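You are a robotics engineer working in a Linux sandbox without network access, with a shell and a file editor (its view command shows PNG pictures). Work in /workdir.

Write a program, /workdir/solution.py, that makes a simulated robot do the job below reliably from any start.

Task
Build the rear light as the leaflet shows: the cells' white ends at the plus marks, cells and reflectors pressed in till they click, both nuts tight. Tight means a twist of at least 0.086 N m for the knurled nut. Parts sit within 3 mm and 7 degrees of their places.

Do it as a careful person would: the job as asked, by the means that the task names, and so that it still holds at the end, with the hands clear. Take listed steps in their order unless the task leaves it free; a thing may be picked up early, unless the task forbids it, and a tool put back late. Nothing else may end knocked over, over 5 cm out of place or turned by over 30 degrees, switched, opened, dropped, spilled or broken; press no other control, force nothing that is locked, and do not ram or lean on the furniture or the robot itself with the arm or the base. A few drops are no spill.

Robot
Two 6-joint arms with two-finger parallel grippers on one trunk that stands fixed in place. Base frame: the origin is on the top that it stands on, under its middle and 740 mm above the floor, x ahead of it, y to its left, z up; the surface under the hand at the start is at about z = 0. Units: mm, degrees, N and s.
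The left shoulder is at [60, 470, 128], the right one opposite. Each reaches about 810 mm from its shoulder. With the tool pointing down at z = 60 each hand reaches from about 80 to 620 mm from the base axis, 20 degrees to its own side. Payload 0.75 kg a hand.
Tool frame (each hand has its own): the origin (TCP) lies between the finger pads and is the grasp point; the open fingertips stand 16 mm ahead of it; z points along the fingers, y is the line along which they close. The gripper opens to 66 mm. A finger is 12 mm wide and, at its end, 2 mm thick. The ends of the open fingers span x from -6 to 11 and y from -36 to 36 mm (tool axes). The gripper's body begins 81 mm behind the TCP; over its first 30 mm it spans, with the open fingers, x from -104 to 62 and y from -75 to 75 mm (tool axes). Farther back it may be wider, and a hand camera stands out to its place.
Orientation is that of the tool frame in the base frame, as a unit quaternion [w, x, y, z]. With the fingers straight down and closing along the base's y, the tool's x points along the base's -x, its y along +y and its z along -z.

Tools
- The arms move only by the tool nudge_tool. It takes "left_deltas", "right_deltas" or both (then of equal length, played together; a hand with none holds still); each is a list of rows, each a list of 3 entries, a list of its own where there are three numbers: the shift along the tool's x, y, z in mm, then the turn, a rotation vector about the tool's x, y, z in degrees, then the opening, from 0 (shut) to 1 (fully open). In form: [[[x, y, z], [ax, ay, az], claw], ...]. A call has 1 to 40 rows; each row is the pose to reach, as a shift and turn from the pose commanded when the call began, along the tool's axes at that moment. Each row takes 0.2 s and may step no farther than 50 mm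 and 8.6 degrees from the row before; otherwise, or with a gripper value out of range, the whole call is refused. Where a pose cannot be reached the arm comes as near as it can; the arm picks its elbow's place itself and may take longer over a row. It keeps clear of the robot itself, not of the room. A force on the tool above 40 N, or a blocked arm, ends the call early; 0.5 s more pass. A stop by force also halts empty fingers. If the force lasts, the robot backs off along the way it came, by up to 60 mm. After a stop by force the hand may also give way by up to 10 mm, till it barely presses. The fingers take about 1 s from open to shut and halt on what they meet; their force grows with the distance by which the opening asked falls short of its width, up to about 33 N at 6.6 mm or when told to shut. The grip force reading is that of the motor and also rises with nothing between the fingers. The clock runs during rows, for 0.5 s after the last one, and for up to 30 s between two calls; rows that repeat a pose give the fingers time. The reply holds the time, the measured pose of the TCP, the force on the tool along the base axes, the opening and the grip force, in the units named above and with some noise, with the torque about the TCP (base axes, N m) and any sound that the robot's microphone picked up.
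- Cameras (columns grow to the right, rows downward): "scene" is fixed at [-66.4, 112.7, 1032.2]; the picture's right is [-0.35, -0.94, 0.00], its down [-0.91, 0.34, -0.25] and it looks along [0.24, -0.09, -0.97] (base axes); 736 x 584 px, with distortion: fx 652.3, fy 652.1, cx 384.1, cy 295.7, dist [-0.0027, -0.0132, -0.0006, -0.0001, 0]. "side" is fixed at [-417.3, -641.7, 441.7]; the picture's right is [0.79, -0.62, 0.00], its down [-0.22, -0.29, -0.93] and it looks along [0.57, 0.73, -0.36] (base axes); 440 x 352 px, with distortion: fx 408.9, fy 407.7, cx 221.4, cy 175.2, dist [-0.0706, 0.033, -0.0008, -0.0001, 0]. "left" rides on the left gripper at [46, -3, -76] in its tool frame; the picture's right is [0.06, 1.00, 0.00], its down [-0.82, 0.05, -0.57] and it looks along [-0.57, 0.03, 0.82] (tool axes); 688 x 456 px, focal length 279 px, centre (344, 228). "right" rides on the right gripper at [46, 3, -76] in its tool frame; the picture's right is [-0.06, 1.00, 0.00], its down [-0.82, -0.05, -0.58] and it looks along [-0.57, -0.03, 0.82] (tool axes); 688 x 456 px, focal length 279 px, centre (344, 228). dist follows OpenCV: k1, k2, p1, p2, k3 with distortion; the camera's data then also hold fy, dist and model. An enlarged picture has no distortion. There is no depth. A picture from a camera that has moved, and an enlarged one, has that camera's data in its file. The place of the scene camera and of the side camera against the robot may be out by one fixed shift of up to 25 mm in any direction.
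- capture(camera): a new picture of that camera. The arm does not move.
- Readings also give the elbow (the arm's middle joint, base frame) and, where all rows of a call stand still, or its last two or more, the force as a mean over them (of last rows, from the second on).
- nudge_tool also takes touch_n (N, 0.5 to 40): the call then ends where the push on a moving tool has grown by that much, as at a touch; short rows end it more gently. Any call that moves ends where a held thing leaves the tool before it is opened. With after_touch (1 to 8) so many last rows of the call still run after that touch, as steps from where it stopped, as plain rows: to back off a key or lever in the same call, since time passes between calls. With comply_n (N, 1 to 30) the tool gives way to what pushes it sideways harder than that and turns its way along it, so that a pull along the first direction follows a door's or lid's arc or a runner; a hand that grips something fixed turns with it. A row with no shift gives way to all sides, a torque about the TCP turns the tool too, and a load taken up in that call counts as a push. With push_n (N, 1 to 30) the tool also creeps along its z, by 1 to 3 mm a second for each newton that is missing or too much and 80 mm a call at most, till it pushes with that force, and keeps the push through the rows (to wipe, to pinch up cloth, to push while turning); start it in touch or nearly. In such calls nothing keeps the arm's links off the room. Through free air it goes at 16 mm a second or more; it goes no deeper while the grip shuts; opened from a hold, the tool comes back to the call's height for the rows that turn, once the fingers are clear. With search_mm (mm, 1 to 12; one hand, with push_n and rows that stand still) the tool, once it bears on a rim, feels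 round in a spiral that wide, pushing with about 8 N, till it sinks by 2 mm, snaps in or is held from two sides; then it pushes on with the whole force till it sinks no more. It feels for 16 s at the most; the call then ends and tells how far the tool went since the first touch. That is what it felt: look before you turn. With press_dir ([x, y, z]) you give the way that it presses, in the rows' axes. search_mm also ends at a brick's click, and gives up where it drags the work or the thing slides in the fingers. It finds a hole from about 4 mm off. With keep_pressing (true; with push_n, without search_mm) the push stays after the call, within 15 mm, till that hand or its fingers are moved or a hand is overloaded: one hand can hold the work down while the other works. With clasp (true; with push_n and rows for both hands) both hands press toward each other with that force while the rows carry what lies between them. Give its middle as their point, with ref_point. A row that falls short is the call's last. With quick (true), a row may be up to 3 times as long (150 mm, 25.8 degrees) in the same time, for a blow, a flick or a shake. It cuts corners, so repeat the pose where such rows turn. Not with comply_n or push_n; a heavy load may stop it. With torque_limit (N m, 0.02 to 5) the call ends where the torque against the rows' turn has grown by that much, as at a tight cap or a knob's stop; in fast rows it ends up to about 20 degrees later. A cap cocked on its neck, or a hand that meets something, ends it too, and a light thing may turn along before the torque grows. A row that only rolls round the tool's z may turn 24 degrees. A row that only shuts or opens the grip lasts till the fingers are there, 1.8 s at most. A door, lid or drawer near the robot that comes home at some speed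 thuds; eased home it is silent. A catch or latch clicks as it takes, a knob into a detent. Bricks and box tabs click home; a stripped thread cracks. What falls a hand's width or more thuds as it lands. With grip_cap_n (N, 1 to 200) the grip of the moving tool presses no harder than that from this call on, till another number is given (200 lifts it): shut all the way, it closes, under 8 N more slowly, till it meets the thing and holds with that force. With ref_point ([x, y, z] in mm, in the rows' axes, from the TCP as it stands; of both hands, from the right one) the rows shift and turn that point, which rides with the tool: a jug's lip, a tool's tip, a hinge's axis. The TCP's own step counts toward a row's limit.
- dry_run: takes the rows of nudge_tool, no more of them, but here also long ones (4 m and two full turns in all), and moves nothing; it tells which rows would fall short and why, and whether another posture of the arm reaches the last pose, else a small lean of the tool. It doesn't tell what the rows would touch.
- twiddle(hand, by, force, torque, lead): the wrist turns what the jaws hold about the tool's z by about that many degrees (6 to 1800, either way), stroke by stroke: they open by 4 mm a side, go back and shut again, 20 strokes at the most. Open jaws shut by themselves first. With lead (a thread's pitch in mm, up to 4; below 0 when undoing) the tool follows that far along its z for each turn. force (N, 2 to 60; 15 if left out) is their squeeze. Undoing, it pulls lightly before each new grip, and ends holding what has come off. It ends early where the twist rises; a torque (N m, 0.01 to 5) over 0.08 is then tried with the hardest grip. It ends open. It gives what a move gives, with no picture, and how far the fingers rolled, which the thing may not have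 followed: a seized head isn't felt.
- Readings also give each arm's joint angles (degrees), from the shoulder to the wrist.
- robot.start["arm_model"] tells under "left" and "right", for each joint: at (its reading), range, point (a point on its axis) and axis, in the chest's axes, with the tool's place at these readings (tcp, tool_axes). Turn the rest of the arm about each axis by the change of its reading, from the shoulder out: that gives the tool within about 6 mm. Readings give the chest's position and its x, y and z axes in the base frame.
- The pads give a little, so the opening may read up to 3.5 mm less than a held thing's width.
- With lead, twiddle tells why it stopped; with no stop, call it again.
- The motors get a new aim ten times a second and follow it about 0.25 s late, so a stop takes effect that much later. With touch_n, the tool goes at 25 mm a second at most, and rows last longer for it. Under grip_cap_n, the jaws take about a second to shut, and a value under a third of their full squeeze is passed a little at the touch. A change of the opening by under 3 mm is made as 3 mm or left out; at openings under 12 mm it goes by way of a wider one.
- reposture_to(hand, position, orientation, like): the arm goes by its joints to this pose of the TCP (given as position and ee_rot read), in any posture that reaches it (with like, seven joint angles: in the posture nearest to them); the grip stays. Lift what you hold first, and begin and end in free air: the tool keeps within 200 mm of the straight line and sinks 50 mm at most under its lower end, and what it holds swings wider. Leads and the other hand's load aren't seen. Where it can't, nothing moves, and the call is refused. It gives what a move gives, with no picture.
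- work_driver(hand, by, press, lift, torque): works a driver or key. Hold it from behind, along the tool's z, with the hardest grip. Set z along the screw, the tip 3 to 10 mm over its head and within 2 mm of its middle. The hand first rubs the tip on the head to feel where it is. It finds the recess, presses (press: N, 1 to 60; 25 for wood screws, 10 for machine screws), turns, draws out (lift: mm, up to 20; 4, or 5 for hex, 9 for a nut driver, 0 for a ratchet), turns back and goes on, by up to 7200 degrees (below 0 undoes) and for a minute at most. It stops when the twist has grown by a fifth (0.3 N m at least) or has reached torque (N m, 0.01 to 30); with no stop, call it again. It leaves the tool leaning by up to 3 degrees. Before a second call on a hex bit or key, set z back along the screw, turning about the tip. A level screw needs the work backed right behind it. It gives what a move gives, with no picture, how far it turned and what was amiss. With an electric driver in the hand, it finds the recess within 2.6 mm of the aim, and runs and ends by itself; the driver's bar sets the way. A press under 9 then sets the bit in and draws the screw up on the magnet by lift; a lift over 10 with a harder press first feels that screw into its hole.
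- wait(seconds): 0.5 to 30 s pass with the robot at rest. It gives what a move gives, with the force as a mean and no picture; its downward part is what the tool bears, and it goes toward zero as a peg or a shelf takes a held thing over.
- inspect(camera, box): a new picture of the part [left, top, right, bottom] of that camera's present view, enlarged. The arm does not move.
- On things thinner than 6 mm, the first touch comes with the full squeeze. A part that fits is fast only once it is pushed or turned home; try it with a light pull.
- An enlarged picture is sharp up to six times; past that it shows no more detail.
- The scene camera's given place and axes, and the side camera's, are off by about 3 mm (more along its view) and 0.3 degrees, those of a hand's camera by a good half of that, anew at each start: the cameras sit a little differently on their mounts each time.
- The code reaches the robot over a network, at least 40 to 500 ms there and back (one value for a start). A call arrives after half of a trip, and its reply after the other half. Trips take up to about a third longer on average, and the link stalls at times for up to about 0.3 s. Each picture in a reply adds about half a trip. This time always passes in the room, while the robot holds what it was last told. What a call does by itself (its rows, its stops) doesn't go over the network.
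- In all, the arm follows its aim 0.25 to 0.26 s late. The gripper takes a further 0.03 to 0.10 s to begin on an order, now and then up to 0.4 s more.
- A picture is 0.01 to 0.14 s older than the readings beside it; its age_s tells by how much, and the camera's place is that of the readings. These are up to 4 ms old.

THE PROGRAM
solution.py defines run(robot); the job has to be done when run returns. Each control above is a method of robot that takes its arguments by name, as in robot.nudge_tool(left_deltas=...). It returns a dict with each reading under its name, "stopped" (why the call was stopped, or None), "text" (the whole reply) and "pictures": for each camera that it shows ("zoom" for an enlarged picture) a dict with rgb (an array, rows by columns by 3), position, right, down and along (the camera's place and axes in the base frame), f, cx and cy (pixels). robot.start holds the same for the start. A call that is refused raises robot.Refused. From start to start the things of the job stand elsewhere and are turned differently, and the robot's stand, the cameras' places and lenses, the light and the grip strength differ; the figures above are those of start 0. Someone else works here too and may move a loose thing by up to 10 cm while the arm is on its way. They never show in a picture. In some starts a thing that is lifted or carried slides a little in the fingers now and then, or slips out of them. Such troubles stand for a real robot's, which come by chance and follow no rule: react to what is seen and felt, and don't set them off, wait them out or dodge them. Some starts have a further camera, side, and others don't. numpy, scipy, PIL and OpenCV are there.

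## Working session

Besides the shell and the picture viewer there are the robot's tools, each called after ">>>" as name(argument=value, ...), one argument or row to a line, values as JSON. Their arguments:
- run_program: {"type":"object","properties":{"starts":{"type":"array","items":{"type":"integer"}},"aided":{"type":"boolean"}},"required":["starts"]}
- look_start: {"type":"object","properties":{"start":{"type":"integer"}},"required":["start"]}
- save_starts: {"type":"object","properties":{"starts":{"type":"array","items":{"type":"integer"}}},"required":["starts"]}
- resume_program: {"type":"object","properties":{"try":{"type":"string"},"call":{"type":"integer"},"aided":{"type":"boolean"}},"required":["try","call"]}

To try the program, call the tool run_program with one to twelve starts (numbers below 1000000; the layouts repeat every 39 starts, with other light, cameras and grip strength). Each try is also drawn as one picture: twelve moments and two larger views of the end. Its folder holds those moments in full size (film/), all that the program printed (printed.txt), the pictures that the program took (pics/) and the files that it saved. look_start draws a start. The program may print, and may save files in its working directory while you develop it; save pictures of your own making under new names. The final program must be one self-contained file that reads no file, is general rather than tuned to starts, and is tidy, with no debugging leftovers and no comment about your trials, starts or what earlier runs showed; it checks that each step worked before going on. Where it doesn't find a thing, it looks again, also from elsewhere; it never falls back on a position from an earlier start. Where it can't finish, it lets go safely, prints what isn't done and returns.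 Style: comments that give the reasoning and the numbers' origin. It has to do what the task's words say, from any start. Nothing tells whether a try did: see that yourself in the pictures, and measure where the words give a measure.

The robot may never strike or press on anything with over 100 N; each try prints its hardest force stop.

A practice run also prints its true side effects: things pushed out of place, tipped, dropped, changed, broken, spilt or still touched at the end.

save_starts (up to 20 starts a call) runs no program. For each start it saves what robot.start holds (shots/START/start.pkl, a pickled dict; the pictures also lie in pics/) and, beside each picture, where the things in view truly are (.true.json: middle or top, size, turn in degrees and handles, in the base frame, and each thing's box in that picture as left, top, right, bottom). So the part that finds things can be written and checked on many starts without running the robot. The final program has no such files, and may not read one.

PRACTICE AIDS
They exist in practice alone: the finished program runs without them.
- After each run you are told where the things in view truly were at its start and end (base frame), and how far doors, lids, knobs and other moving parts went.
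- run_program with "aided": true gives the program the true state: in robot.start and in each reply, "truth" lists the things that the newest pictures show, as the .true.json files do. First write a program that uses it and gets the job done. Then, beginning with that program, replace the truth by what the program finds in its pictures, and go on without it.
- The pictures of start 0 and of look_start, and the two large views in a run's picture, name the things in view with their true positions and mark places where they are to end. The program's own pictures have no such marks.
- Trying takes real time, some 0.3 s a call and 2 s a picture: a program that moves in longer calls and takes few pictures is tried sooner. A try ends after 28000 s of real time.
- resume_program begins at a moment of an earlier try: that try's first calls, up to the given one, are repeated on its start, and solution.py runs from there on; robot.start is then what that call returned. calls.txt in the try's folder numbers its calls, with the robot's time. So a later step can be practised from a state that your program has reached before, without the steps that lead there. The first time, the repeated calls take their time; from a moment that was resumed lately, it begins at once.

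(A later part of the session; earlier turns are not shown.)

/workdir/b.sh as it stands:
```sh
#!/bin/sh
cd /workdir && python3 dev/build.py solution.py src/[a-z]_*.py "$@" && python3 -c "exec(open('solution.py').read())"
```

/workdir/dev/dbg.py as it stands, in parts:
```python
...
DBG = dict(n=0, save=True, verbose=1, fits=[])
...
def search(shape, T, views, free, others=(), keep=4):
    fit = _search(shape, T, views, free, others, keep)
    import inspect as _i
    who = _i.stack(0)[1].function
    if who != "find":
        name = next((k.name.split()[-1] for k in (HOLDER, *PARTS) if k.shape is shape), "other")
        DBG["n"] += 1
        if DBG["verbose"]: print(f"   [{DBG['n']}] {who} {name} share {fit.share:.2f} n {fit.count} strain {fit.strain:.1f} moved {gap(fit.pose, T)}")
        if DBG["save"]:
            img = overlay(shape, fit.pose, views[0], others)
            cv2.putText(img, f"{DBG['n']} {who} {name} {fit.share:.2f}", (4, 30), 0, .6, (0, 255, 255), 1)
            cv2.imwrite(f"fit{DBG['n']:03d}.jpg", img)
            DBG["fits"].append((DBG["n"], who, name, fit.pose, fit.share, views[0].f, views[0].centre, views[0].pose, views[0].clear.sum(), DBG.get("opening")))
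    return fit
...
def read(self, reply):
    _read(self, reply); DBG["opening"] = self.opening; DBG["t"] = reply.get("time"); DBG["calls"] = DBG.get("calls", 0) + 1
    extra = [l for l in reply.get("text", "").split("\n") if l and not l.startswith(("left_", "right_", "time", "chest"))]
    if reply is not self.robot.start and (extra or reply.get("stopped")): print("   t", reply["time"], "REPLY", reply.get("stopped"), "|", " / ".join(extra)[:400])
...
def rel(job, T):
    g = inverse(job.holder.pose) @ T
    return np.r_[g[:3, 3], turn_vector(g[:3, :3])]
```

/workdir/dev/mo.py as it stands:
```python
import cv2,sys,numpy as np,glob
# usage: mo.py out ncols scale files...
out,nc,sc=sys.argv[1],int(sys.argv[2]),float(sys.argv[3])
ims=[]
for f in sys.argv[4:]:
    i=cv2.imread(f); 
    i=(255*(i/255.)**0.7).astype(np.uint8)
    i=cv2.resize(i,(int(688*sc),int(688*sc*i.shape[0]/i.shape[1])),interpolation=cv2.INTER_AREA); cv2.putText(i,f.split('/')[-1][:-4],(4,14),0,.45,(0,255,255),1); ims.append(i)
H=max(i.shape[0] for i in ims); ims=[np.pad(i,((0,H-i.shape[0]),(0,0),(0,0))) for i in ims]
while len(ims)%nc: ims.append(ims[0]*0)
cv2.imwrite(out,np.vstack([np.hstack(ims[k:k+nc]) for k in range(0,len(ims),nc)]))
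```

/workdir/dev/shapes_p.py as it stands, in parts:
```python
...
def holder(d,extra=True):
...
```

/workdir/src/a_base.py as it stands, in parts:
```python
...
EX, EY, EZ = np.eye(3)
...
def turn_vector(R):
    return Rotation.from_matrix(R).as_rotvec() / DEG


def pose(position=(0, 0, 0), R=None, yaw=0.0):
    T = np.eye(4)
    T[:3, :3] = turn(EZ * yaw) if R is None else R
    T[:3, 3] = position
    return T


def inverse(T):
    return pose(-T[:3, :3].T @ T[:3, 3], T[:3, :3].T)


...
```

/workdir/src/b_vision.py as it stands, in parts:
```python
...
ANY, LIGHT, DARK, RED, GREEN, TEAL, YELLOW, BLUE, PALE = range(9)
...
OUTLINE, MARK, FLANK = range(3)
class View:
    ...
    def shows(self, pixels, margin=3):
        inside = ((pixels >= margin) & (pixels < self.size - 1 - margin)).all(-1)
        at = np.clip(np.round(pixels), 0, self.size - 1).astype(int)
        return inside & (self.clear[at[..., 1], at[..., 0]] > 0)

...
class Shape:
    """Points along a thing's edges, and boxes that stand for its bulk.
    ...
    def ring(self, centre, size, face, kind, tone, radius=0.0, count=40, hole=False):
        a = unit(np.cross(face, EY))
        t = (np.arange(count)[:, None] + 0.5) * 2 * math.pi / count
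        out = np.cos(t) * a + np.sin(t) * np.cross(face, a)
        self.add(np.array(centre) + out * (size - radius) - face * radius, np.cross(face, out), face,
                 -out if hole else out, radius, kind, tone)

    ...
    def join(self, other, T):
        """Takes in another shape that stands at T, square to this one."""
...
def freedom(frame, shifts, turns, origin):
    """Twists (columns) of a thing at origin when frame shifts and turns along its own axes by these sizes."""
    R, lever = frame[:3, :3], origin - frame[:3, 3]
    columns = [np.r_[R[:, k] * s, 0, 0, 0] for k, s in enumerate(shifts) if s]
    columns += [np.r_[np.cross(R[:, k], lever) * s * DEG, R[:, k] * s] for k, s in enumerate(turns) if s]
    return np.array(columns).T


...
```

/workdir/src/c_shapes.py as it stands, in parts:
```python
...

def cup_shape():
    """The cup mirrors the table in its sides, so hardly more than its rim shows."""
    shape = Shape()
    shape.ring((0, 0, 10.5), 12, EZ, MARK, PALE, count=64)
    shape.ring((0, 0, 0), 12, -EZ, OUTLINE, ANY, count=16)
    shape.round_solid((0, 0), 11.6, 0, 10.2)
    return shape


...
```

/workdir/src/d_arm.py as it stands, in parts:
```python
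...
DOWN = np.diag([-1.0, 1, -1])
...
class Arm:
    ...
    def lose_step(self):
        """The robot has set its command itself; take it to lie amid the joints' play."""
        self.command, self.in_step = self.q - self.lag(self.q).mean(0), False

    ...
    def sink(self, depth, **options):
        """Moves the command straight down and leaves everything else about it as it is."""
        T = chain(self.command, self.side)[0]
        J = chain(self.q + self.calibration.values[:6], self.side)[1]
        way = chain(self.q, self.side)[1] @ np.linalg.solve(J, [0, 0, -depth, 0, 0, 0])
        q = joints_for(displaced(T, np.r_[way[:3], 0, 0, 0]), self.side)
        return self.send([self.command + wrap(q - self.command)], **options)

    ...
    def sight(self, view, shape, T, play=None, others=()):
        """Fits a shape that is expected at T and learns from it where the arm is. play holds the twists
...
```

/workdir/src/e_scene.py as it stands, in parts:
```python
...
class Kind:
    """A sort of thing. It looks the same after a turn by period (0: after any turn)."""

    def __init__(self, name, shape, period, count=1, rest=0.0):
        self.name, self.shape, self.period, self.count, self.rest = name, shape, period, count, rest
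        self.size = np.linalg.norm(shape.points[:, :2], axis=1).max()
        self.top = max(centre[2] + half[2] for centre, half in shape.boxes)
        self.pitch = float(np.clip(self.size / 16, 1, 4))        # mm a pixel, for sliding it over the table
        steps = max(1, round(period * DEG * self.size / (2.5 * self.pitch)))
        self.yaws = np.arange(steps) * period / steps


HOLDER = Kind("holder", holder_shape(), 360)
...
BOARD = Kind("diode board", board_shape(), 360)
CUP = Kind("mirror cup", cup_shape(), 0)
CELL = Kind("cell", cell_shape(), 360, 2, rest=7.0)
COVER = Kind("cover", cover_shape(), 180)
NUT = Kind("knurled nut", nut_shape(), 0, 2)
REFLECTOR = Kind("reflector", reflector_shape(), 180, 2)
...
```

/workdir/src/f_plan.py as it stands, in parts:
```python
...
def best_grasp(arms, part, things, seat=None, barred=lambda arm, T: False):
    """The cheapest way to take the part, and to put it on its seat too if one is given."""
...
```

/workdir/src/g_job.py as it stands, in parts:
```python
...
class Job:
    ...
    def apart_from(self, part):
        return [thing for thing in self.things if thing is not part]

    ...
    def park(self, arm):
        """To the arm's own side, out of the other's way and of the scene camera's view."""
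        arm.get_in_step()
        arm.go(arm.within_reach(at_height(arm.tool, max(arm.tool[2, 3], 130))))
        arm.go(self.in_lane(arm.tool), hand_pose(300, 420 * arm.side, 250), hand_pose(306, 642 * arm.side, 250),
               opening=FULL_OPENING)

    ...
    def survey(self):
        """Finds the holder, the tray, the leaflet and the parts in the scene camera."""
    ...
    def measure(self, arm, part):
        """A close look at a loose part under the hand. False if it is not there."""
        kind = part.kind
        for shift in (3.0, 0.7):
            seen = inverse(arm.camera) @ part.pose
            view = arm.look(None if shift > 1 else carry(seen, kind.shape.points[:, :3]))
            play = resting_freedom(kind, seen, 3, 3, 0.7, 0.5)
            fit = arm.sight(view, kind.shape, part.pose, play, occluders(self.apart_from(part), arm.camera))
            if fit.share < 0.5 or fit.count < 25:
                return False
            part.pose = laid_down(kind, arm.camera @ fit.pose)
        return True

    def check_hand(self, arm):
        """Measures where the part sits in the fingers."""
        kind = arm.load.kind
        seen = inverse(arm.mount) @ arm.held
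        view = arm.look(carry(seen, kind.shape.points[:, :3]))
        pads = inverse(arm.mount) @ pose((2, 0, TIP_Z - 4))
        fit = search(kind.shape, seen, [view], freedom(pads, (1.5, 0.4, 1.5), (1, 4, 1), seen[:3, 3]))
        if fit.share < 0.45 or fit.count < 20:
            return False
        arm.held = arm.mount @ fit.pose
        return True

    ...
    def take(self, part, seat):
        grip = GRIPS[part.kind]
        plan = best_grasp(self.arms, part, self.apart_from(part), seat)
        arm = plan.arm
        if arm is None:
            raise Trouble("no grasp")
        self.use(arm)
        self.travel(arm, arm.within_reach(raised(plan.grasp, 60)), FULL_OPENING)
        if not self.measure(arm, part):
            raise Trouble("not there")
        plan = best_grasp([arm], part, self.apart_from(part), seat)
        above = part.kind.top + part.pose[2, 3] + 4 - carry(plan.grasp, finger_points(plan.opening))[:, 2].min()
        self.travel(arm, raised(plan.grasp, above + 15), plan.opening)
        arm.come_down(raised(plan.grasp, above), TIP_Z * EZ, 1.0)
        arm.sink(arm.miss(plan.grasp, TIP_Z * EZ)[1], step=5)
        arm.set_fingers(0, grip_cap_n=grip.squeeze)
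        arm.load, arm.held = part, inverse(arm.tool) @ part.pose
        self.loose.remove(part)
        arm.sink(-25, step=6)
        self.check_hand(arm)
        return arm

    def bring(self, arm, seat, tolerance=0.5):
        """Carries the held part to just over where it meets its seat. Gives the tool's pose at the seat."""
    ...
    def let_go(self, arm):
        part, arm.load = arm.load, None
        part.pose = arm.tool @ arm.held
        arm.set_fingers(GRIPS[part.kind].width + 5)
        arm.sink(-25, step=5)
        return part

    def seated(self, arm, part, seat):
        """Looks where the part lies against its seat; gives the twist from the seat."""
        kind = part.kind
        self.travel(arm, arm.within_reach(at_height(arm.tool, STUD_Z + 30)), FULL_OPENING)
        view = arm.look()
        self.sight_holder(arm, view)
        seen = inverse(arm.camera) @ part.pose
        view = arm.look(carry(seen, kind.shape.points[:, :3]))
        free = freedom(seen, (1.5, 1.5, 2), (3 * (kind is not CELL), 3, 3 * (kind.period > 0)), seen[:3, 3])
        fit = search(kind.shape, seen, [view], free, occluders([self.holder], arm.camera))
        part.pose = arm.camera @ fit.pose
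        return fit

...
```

```bash
cd /workdir && sed -i 's/"time", "chest"))\]/"time", "chest", "left joints allow", "right joints allow"))]/' dev/dbg.py && grep -v "joints allow" runs/015_start0/printed.txt | head -70; python3 dev/mo.py dev/a.png 4 .7 runs/015_start0/fit0{02,03,07,08,09,10,11,12,13,14,15,16,17,18,19,20}.jpg
```

```text
robot [0. 0. 0.] 0 1.0
holder [258.42  55.93   0.  ] 0 0.81
leaflet [491.3   81.65   0.  ] -5 0.83
cover [376.03  82.62   0.  ] 160 0.77
diode board [141.81 172.03   0.  ] -121 0.8
reflector [  74.4  -332.84    0.  ] 133 0.73
reflector [  70.66 -164.04    0.  ] 45 0.65
cell [322.3  274.03   7.  ] -9 0.94
cell [420.77 214.81   7.  ] -87 0.81
knurled nut [ 254.39 -173.11    0.  ] 0 0.88
knurled nut [ 138.52 -112.09    0.  ] 0 0.86
mirror cup [105.07 263.85   0.  ] 0 0.9
   [1] find_mount other share 1.00 n 116 strain 1.3 moved [ 0.29  0.77  2.13 -0.05 -0.04  0.03]
   [2] sight holder share 0.91 n 395 strain 1.2 moved [ 8.33  6.94  2.14 -0.49  2.57 -1.86]
   [3] sight holder share 0.96 n 333 strain 1.2 moved [-0.78 -0.39 -0.09  0.23 -0.18 -0.04]
   [4] sight holder share 0.97 n 399 strain 1.0 moved [-0.08 -0.4  -0.25  0.25 -0.01  0.01]
   [5] sight holder share 0.97 n 386 strain 0.8 moved [-0.21  0.13  0.27  0.08 -0.04 -0.04]
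   [6] sight holder share 0.95 n 352 strain 0.7 moved [ 0.18 -0.35 -0.15 -0.    0.02  0.01]
   [7] sight board share 0.91 n 149 strain 1.0 moved [-0.19 -1.8   0.02  0.11 -0.15  0.2 ]
   [8] sight board share 0.78 n 126 strain 0.9 moved [ 0.27 -0.31  0.73  0.3  -0.01  0.13]
   come_down True calls 4 miss [0.46 0.52 0.42]
   [9] check_hand board share 0.82 n 115 strain 2.4 moved [ 0.9   0.21  0.68  0.16  0.31 -0.2 ]
held left [ 2.17  0.1  16.59] [  -0.21    0.34 -179.82] 33.3 cal [-0.05  0.15  0.23  0.89 -1.11 -3.11 -3.68 -1.84  0.07 -0.01  0.08 -0.25  0.11 -0.01 -0.07 -0.12]
   [10] check_hand board share 0.80 n 113 strain 0.2 moved [-0.01  0.02 -0.2   0.2  -0.17 -0.07]
   [11] sight holder share 0.95 n 248 strain 0.6 moved [-0.07  0.27  0.08  0.01 -0.01  0.02]
   come_down True calls 15 miss [0.52 0.42 0.19]
   part [-0.19 -0.49 42.42  0.17 -0.09  0.01] F [ 2.3 -2.3  3. ]
   sink 4.0: part [-0.33 -0.58 40.34  0.01 -0.24  0.23] F [ 0.9  -1.39  7.2 ] open 33.3
   sink 3.0: part [-0.1  -0.55 35.64  0.08 -0.3   0.28] F [ 0.65 -0.99  8.48] open 33.3
   sink 3.0: part [-0.14 -0.21 32.74  0.14 -0.31  0.26] F [ 1.14 -1.29  4.25] open 33.3
   sink 2.0: part [-0.26 -0.35 30.46  0.21 -0.27  0.14] F [ 0.73 -0.79  4.45] open 33.3
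   sink 2.0: part [-0.52 -0.31 29.13  0.13 -0.3   0.12] F [ 1.66 -2.17  6.92] open 33.3
   sink 2.0: part [-0.39 -0.32 28.63  0.04 -0.31  0.16] F [ 1.13 -1.37  8.47] open 33.3
   [12] sight holder share 0.96 n 351 strain 0.6 moved [-0.12  0.18  0.01  0.04 -0.03 -0.  ]
   [13] seated board share 0.73 n 116 strain 0.8 moved [-1.09 -0.4   0.13 -0.36 -0.74  0.57]
seated [-0.21  0.79 28.32  0.28  0.08 -0.73]
   [14] sight cup share 0.56 n 40 strain 0.6 moved [ 1.7   0.05  0.61  0.07  0.   -0.  ]
   [15] sight cup share 0.97 n 69 strain 0.5 moved [-0.56 -0.07  0.54  0.01  0.01  0.01]
   come_down True calls 4 miss [ 0.19 -0.78  0.19]
   [16] check_hand cup share 0.40 n 19 strain 2.2 moved [ 0.71 -1.25 -0.49  5.14 -0.05 -0.17]
held left [ 1.22 -1.65 16.78] [ 0.45 -0.08  0.08] 23.3 cal [-0.2   0.26  0.02  0.95 -0.99 -3.25 -4.59 -1.81 -0.16 -0.    0.05 -0.15  0.11 -0.03 -0.08 -0.14]
   [17] check_hand cup share 0.44 n 21 strain 2.3 moved [ 0.78 -1.31 -0.44  5.17  0.18  0.01]
   [18] sight holder share 0.90 n 306 strain 0.8 moved [ 0.07 -0.31 -0.04  0.04  0.01  0.03]
   come_down True calls 5 miss [0.49 0.12 0.42]
   part [ 0.32  0.37 46.72 -0.11 -0.08  0.4 ] F [0.  1.  3.4]
   sink 3.0: part [ 0.73  0.23 43.59  0.03 -0.11  0.46] F [ 0.5  -0.81  4.38] open 23.3
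   sink 3.0: part [ 0.83  0.46 40.02 -0.07 -0.17  0.58] F [ 0.73 -1.65  4.31] open 23.3
   sink 2.0: part [ 0.86  0.21 38.4  -0.07 -0.17  0.57] F [ 0.78 -1.15  4.43] open 23.3
   sink 2.0: part [ 0.85 -0.16 37.32 -0.08 -0.16  0.45] F [-0.12 -0.05  7.8 ] open 23.3
   [19] sight holder share 0.84 n 438 strain 0.8 moved [ 0.32 -0.15 -0.    0.01  0.04  0.03]
   [20] seated cup share 1.00 n 70 strain 1.4 moved [ 1.89 -0.46 -0.85 -0.05  0.03  0.02]
seated [-0.13  1.75 37.9  -0.04 -0.2   0.45]
```

View /workdir/dev/a.png

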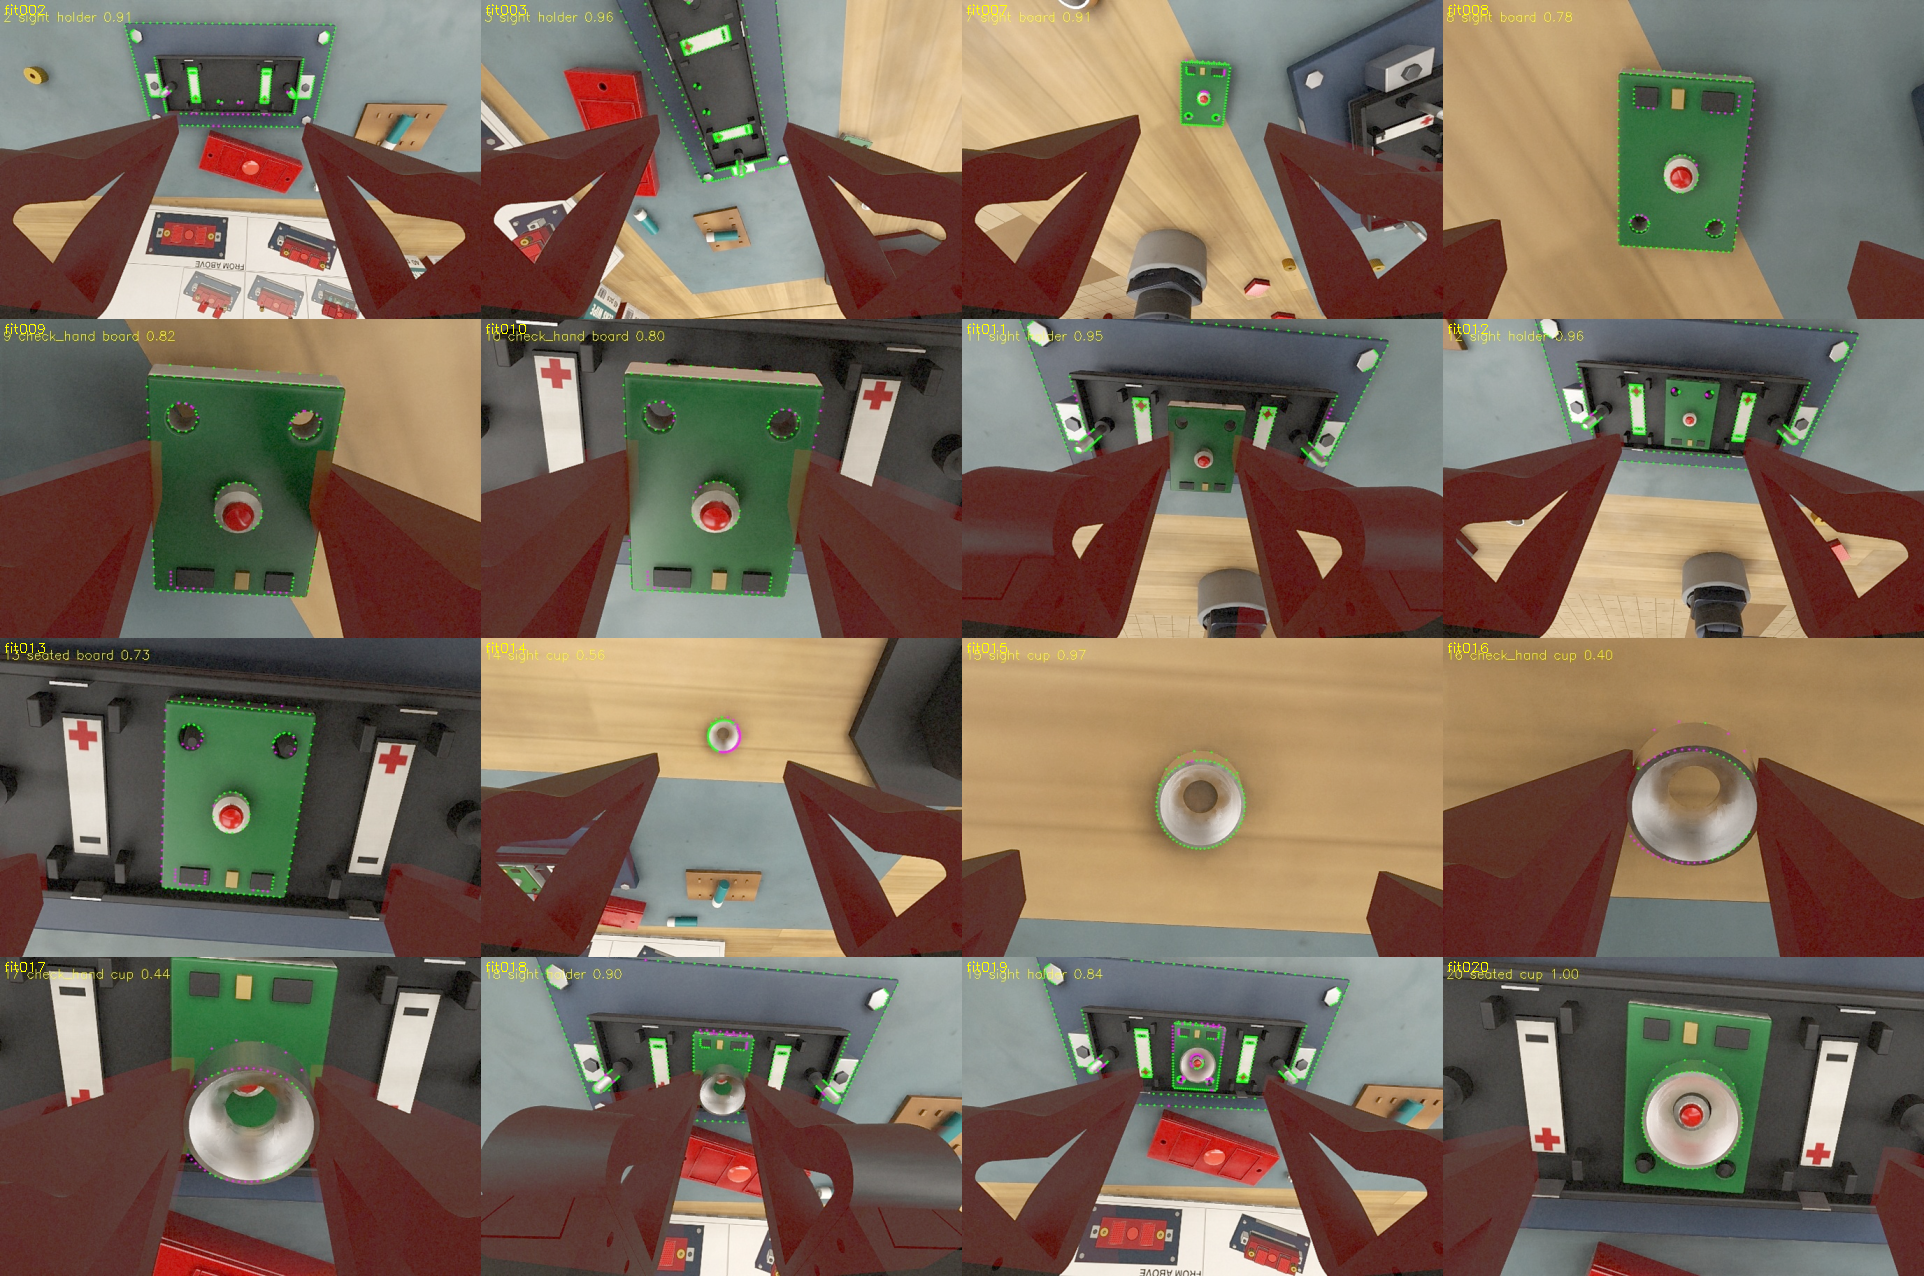

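```bash
cd /workdir && python3 - <<'EOF'
s=open('src/c_shapes.py').read()
s=s.replace('''def cup_shape():
    """The cup mirrors the table in its sides, so hardly more than its rim shows."""
    shape = Shape()
    shape.ring((0, 0, 10.5), 12, EZ, MARK, PALE, count=64)
''','''def cup_shape(near=False):
    """The cup is a mirror: its sides look like the table, and its rim is pale but for a gripper near it."""
    shape = Shape()
    shape.ring((0, 0, 10.5), 12, EZ, MARK, ANY if near else PALE, count=64)
    if near:
        shape.ring((0, 0, 10.5), 10.9, EZ, MARK, ANY, count=56)
''')
open('src/c_shapes.py','w').write(s)
s=open('src/e_scene.py').read()
s=s.replace("count=1, rest=0.0):","count=1, rest=0.0, near=None):").replace('''        self.size = np''','''        self.near = near or shape                                # its shape in enlarged pictures from a hand
        self.size = np''').replace('CUP = Kind("mirror cup", cup_shape(), 0)','CUP = Kind("mirror cup", cup_shape(), 0, near=cup_shape(True))')
open('src/e_scene.py','w').write(s)
s=open('src/g_job.py').read()
s=s.replace("fit = arm.sight(view, kind.shape, part.pose,","fit = arm.sight(view, kind.shape if shift > 1 else kind.near, part.pose,")
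s=s.replace("search(kind.shape, seen, [view], freedom(pads","search(kind.near, seen, [view], freedom(pads").replace("fit = search(kind.shape, seen, [view], free, occ","fit = search(kind.near, seen, [view], free, occ")
s=s.replace('''        arm.load, arm.held = part, inverse(arm.tool) @ part.pose
''','''        arm.load, arm.held = part, inverse(arm.tool) @ part.pose
        arm.held[1, 3] = 0                   # the fingers have brought it to their middle
''')
open('src/g_job.py','w').write(s)
s=open('dev/dbg.py').read()
s=s.replace("if k.shape is shape","if k.shape is shape or k.near is shape")
s=s.replace('''DBG["fits"].append((DBG["n"], who, name, fit.pose, fit.share, views[0].f, views[0].centre, views[0].pose, views[0].clear.sum(), DBG.get("opening")))''','''v = views[0]
            if DBG.get("keep"): pickle.dump(dict(n=DBG["n"], who=who, name=name, pose=fit.pose, prior=T, free=free, share=fit.share, f=v.f, centre=v.centre, cam=v.pose, png=cv2.imencode(".png", np.dstack([v.rgb, v.clear]))[1], others=[(o.boxes, w) for o, w in others], opening=DBG.get("opening"), boxes=list(shape.boxes)), open(f"fit{DBG['n']:03d}.pkl", "wb"))''')
open('dev/dbg.py','w').write(s)
EOF
cat > dev/x1.py <<'EOF'

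DBG["keep"] = True
def press_steps(job, arm, T, depths):
    for d in depths:
        if not arm.sink(d, step=3, hold=2): break
        print(f"   sink {d:.1f}: part", rel(job, arm.tool @ arm.held), "F", arm.force, "open", arm.opening)
def run(robot):
    job = Job(robot)
    for arm in job.arms: job.park(arm)
    job.survey()
    steps = [(BOARD, (0, 0, 28.6), (12, 3)), (CUP, (0, 0, 37.3), (7, 3)), (CELL, (0, 38, 36.5), (4, 3, 2, 2, 2, 2, 2, 2, 2)), (CELL, (0, -38, 36.5), (4, 3, 2, 2, 2, 2, 2, 2, 2)),
             (COVER, (0, 0, 36.1), (4, 4, 5, 5, 5, 4, 3, 2, 2)), (NUT, (0, 61, 55.4), (2, 2, 2)), (NUT, (0, -61, 55.4), (2, 2, 2)),
             (REFLECTOR, (0, 33, 55.4), (2, 2, 2, 2, 2, 2, 2)), (REFLECTOR, (0, -33, 55.4), (2, 2, 2, 2, 2, 2, 2))]
    for kind, at, depths in steps:
        seat = job.seat(*at)
        plans = [(best_grasp(job.arms, t, job.apart_from(t), seat).cost, i, t) for i, t in enumerate(job.loose) if t.kind is kind]
        print("=====", kind.name, [round(p[0], 1) for p in plans])
        part = min(plans)[2]
        arm = job.take(part, seat)
        print("held", arm.name, arm.held[:3, 3], turn_vector(arm.held[:3, :3] @ DOWN), arm.opening)
        T = job.bring(arm, seat)
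        print("   part", rel(job, arm.tool @ arm.held), "F", arm.force, "tool", rel(job, arm.tool @ pose(R=DOWN)))
        press_steps(job, arm, T, depths)
        if kind is NUT:
            for _ in range(4):
                arm.read(robot.twiddle(hand=arm.name, by=1800, force=15, torque=0.12, lead=0.8)); arm.lose_step()
                print("   tool", rel(job, arm.tool @ pose(R=DOWN)), arm.opening, arm.force)
                if "twist" in arm.reply["text"] or arm.reply["stopped"]: break
            arm.load = None; part.pose = seat; arm.claw = arm.opening / 66; arm.sink(-25, step=5)
        else:
            job.let_go(arm)
        job.seated(arm, part, seat)
        print("seated", rel(job, part.pose))
        HOLDER.shape.join(kind.shape, inverse(job.holder.pose) @ part.pose)
EOF
./b.sh dev/dbg.py dev/x1.py
```

```text
(no output)
```

>>> run_program(
  starts=[1],
)

```text
start 1: the program ran to its end; ended at 646 s after 444 calls; force stops 0; side effects: none; picture: runs/016_start1/film.png
truly, at the start (base frame, mm): diode board middle [103.0, 253.0, 7.0], turned 53.0 degrees; mirror cup middle [328.0, 351.0, 5.0], turned 179.0 degrees; light cover middle [293.0, -103.0, 11.0], turned -103.0 degrees; battery cell middle [369.0, 57.0, 7.0], turned -38.0 degrees; prism reflector middle [52.0, -264.0, 5.0], turned -22.0 degrees; knurled nut middle [69.0, -170.0, 6.0], turned 59.0 degrees; battery cell middle [101.0, 127.0, 7.0], turned 98.0 degrees; prism reflector middle [162.0, -319.0, 5.0], turned -176.0 degrees; knurled nut middle [126.0, -125.0, 6.0], turned -46.0 degrees; rear light leaflet middle [527.0, -7.0, 133.0], turned -90.0 degrees; lens wipe box middle [610.0, 375.0, 38.0], turned -94.0 degrees
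truly, at the end (base frame, mm): diode board middle [210.0, 11.0, 37.0], turned -93.0 degrees; mirror cup middle [210.0, 11.0, 44.0], turned 176.0 degrees; light cover middle [210.0, 9.0, 49.0], turned -90.0 degrees; battery cell middle [211.0, 48.0, 39.0], turned -90.0 degrees; prism reflector middle [208.0, 42.0, 64.0], turned 89.0 degrees; knurled nut middle [210.0, -51.0, 67.0], turned -177.0 degrees; battery cell middle [211.0, -28.0, 42.0], turned -92.0 degrees; prism reflector middle [211.0, -23.0, 63.0], turned -90.0 degrees; knurled nut middle [210.0, 71.0, 67.0], turned -154.0 degrees; rear light leaflet middle [527.0, -7.0, 133.0], turned -90.0 degrees; carrier clip box middle [610.0, 500.0, 55.0], turned -88.0 degrees
64 -179.83] F [1.49 3.51 4.22] open 42.9
   sink 2.0: part [  -1.08   34.27   57.73    0.07    0.82 -179.81] F [0.99 2.09 4.46] open 42.9
   sink 2.0: part [  -1.37   34.14   56.64    0.06    0.82 -179.69] F [1.63 6.76 9.57] open 42.9
   sink 2.0: part [  -1.23   34.3    56.2     0.13    1.02 -179.7 ] F [ 2.31  8.23 10.81] open 42.9
   sink 2.0: part [  -1.19   35.13   55.99    0.2     1.32 -179.69] F [ 1.87  8.19 13.71] open 42.9
   sink 2.0: part [  -1.03   35.91   55.95    0.31    1.7  -179.68] F [ 1.65  7.21 14.56] open 42.9
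   [67] sight holder share 0.44 n 228 strain 1.6 moved [ 0.61 -0.27  0.24 -0.02  0.03  0.06]
   [68] seated reflector share 0.85 n 85 strain 1.4 moved [ 0.04 -1.03 -1.72  1.76  0.12  0.49]
seated [  -1.66   34.22   55.1    -0.52   -1.21 -179.87]
===== reflector [0.0]
   [69] sight reflector share 0.81 n 81 strain 1.1 moved [-2.43  0.46  1.19  0.02  0.09 -0.13]
   [70] sight reflector share 1.00 n 100 strain 1.8 moved [ 0.08 -0.62  1.68  0.14 -0.03  0.01]
   come_down True calls 6 miss [0.19 1.44 0.25]
   [71] check_hand reflector share 1.00 n 70 strain 0.6 moved [-0.04 -0.12 -0.35  1.76 -0.4  -0.17]
held right [ 1.76 -0.03 18.22] [ -1.45   1.65 -90.02] 42.9
   [72] check_hand reflector share 0.80 n 56 strain 0.3 moved [-0.02  0.04 -0.13 -0.04  0.23  0.01]
   [73] sight holder share 0.51 n 303 strain 0.7 moved [ 0.19 -0.19  0.05  0.06  0.06  0.03]
   come_down True calls 15 miss [0.3  0.8  0.24]
   part [  -0.11  -33.28   60.7     0.37    0.06 -179.97] F [1.1 1.9 4.3] tool [ -0.25 -32.09  78.85   1.31  -1.78  89.86]
   sink 2.0: part [  -0.18  -33.6    58.69    0.38    0.08 -179.98] F [0.89 1.92 4.63] open 42.9
   sink 2.0: part [  -0.35  -33.9    57.3     0.38    0.1  -179.97] F [0.82 2.38 7.03] open 42.9
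   sink 2.0: part [  -0.36  -33.83   57.3     0.4     0.15 -179.97] F [ 0.06 -0.68  8.95] open 42.9
   sink 2.0: part [  -0.31  -33.38   57.08    0.46    0.35 -179.96] F [-0.15  0.16 11.2 ] open 42.9
   sink 2.0: part [  -0.45  -32.85   56.47    0.53    0.61 -179.94] F [ 0.45  1.62 14.76] open 42.9
   sink 2.0: part [  -0.39  -32.28   56.33    0.71    1.05 -179.9 ] F [ 0.93  3.34 16.88] open 42.9
   sink 2.0: part [  0.33 -30.81  56.39  -0.89  -1.72 179.94] F [ 0.49  1.51 16.59] open 42.9
   [74] sight holder share 0.51 n 434 strain 1.7 moved [ 0.56 -0.18 -0.06  0.03 -0.07 -0.04]
   [75] seated reflector share 0.75 n 75 strain 1.7 moved [-0.08 -1.61 -0.57  3.65  0.55  0.15]
seated [   0.3   -32.45   55.91   -0.3    -3.93 -179.79]
```

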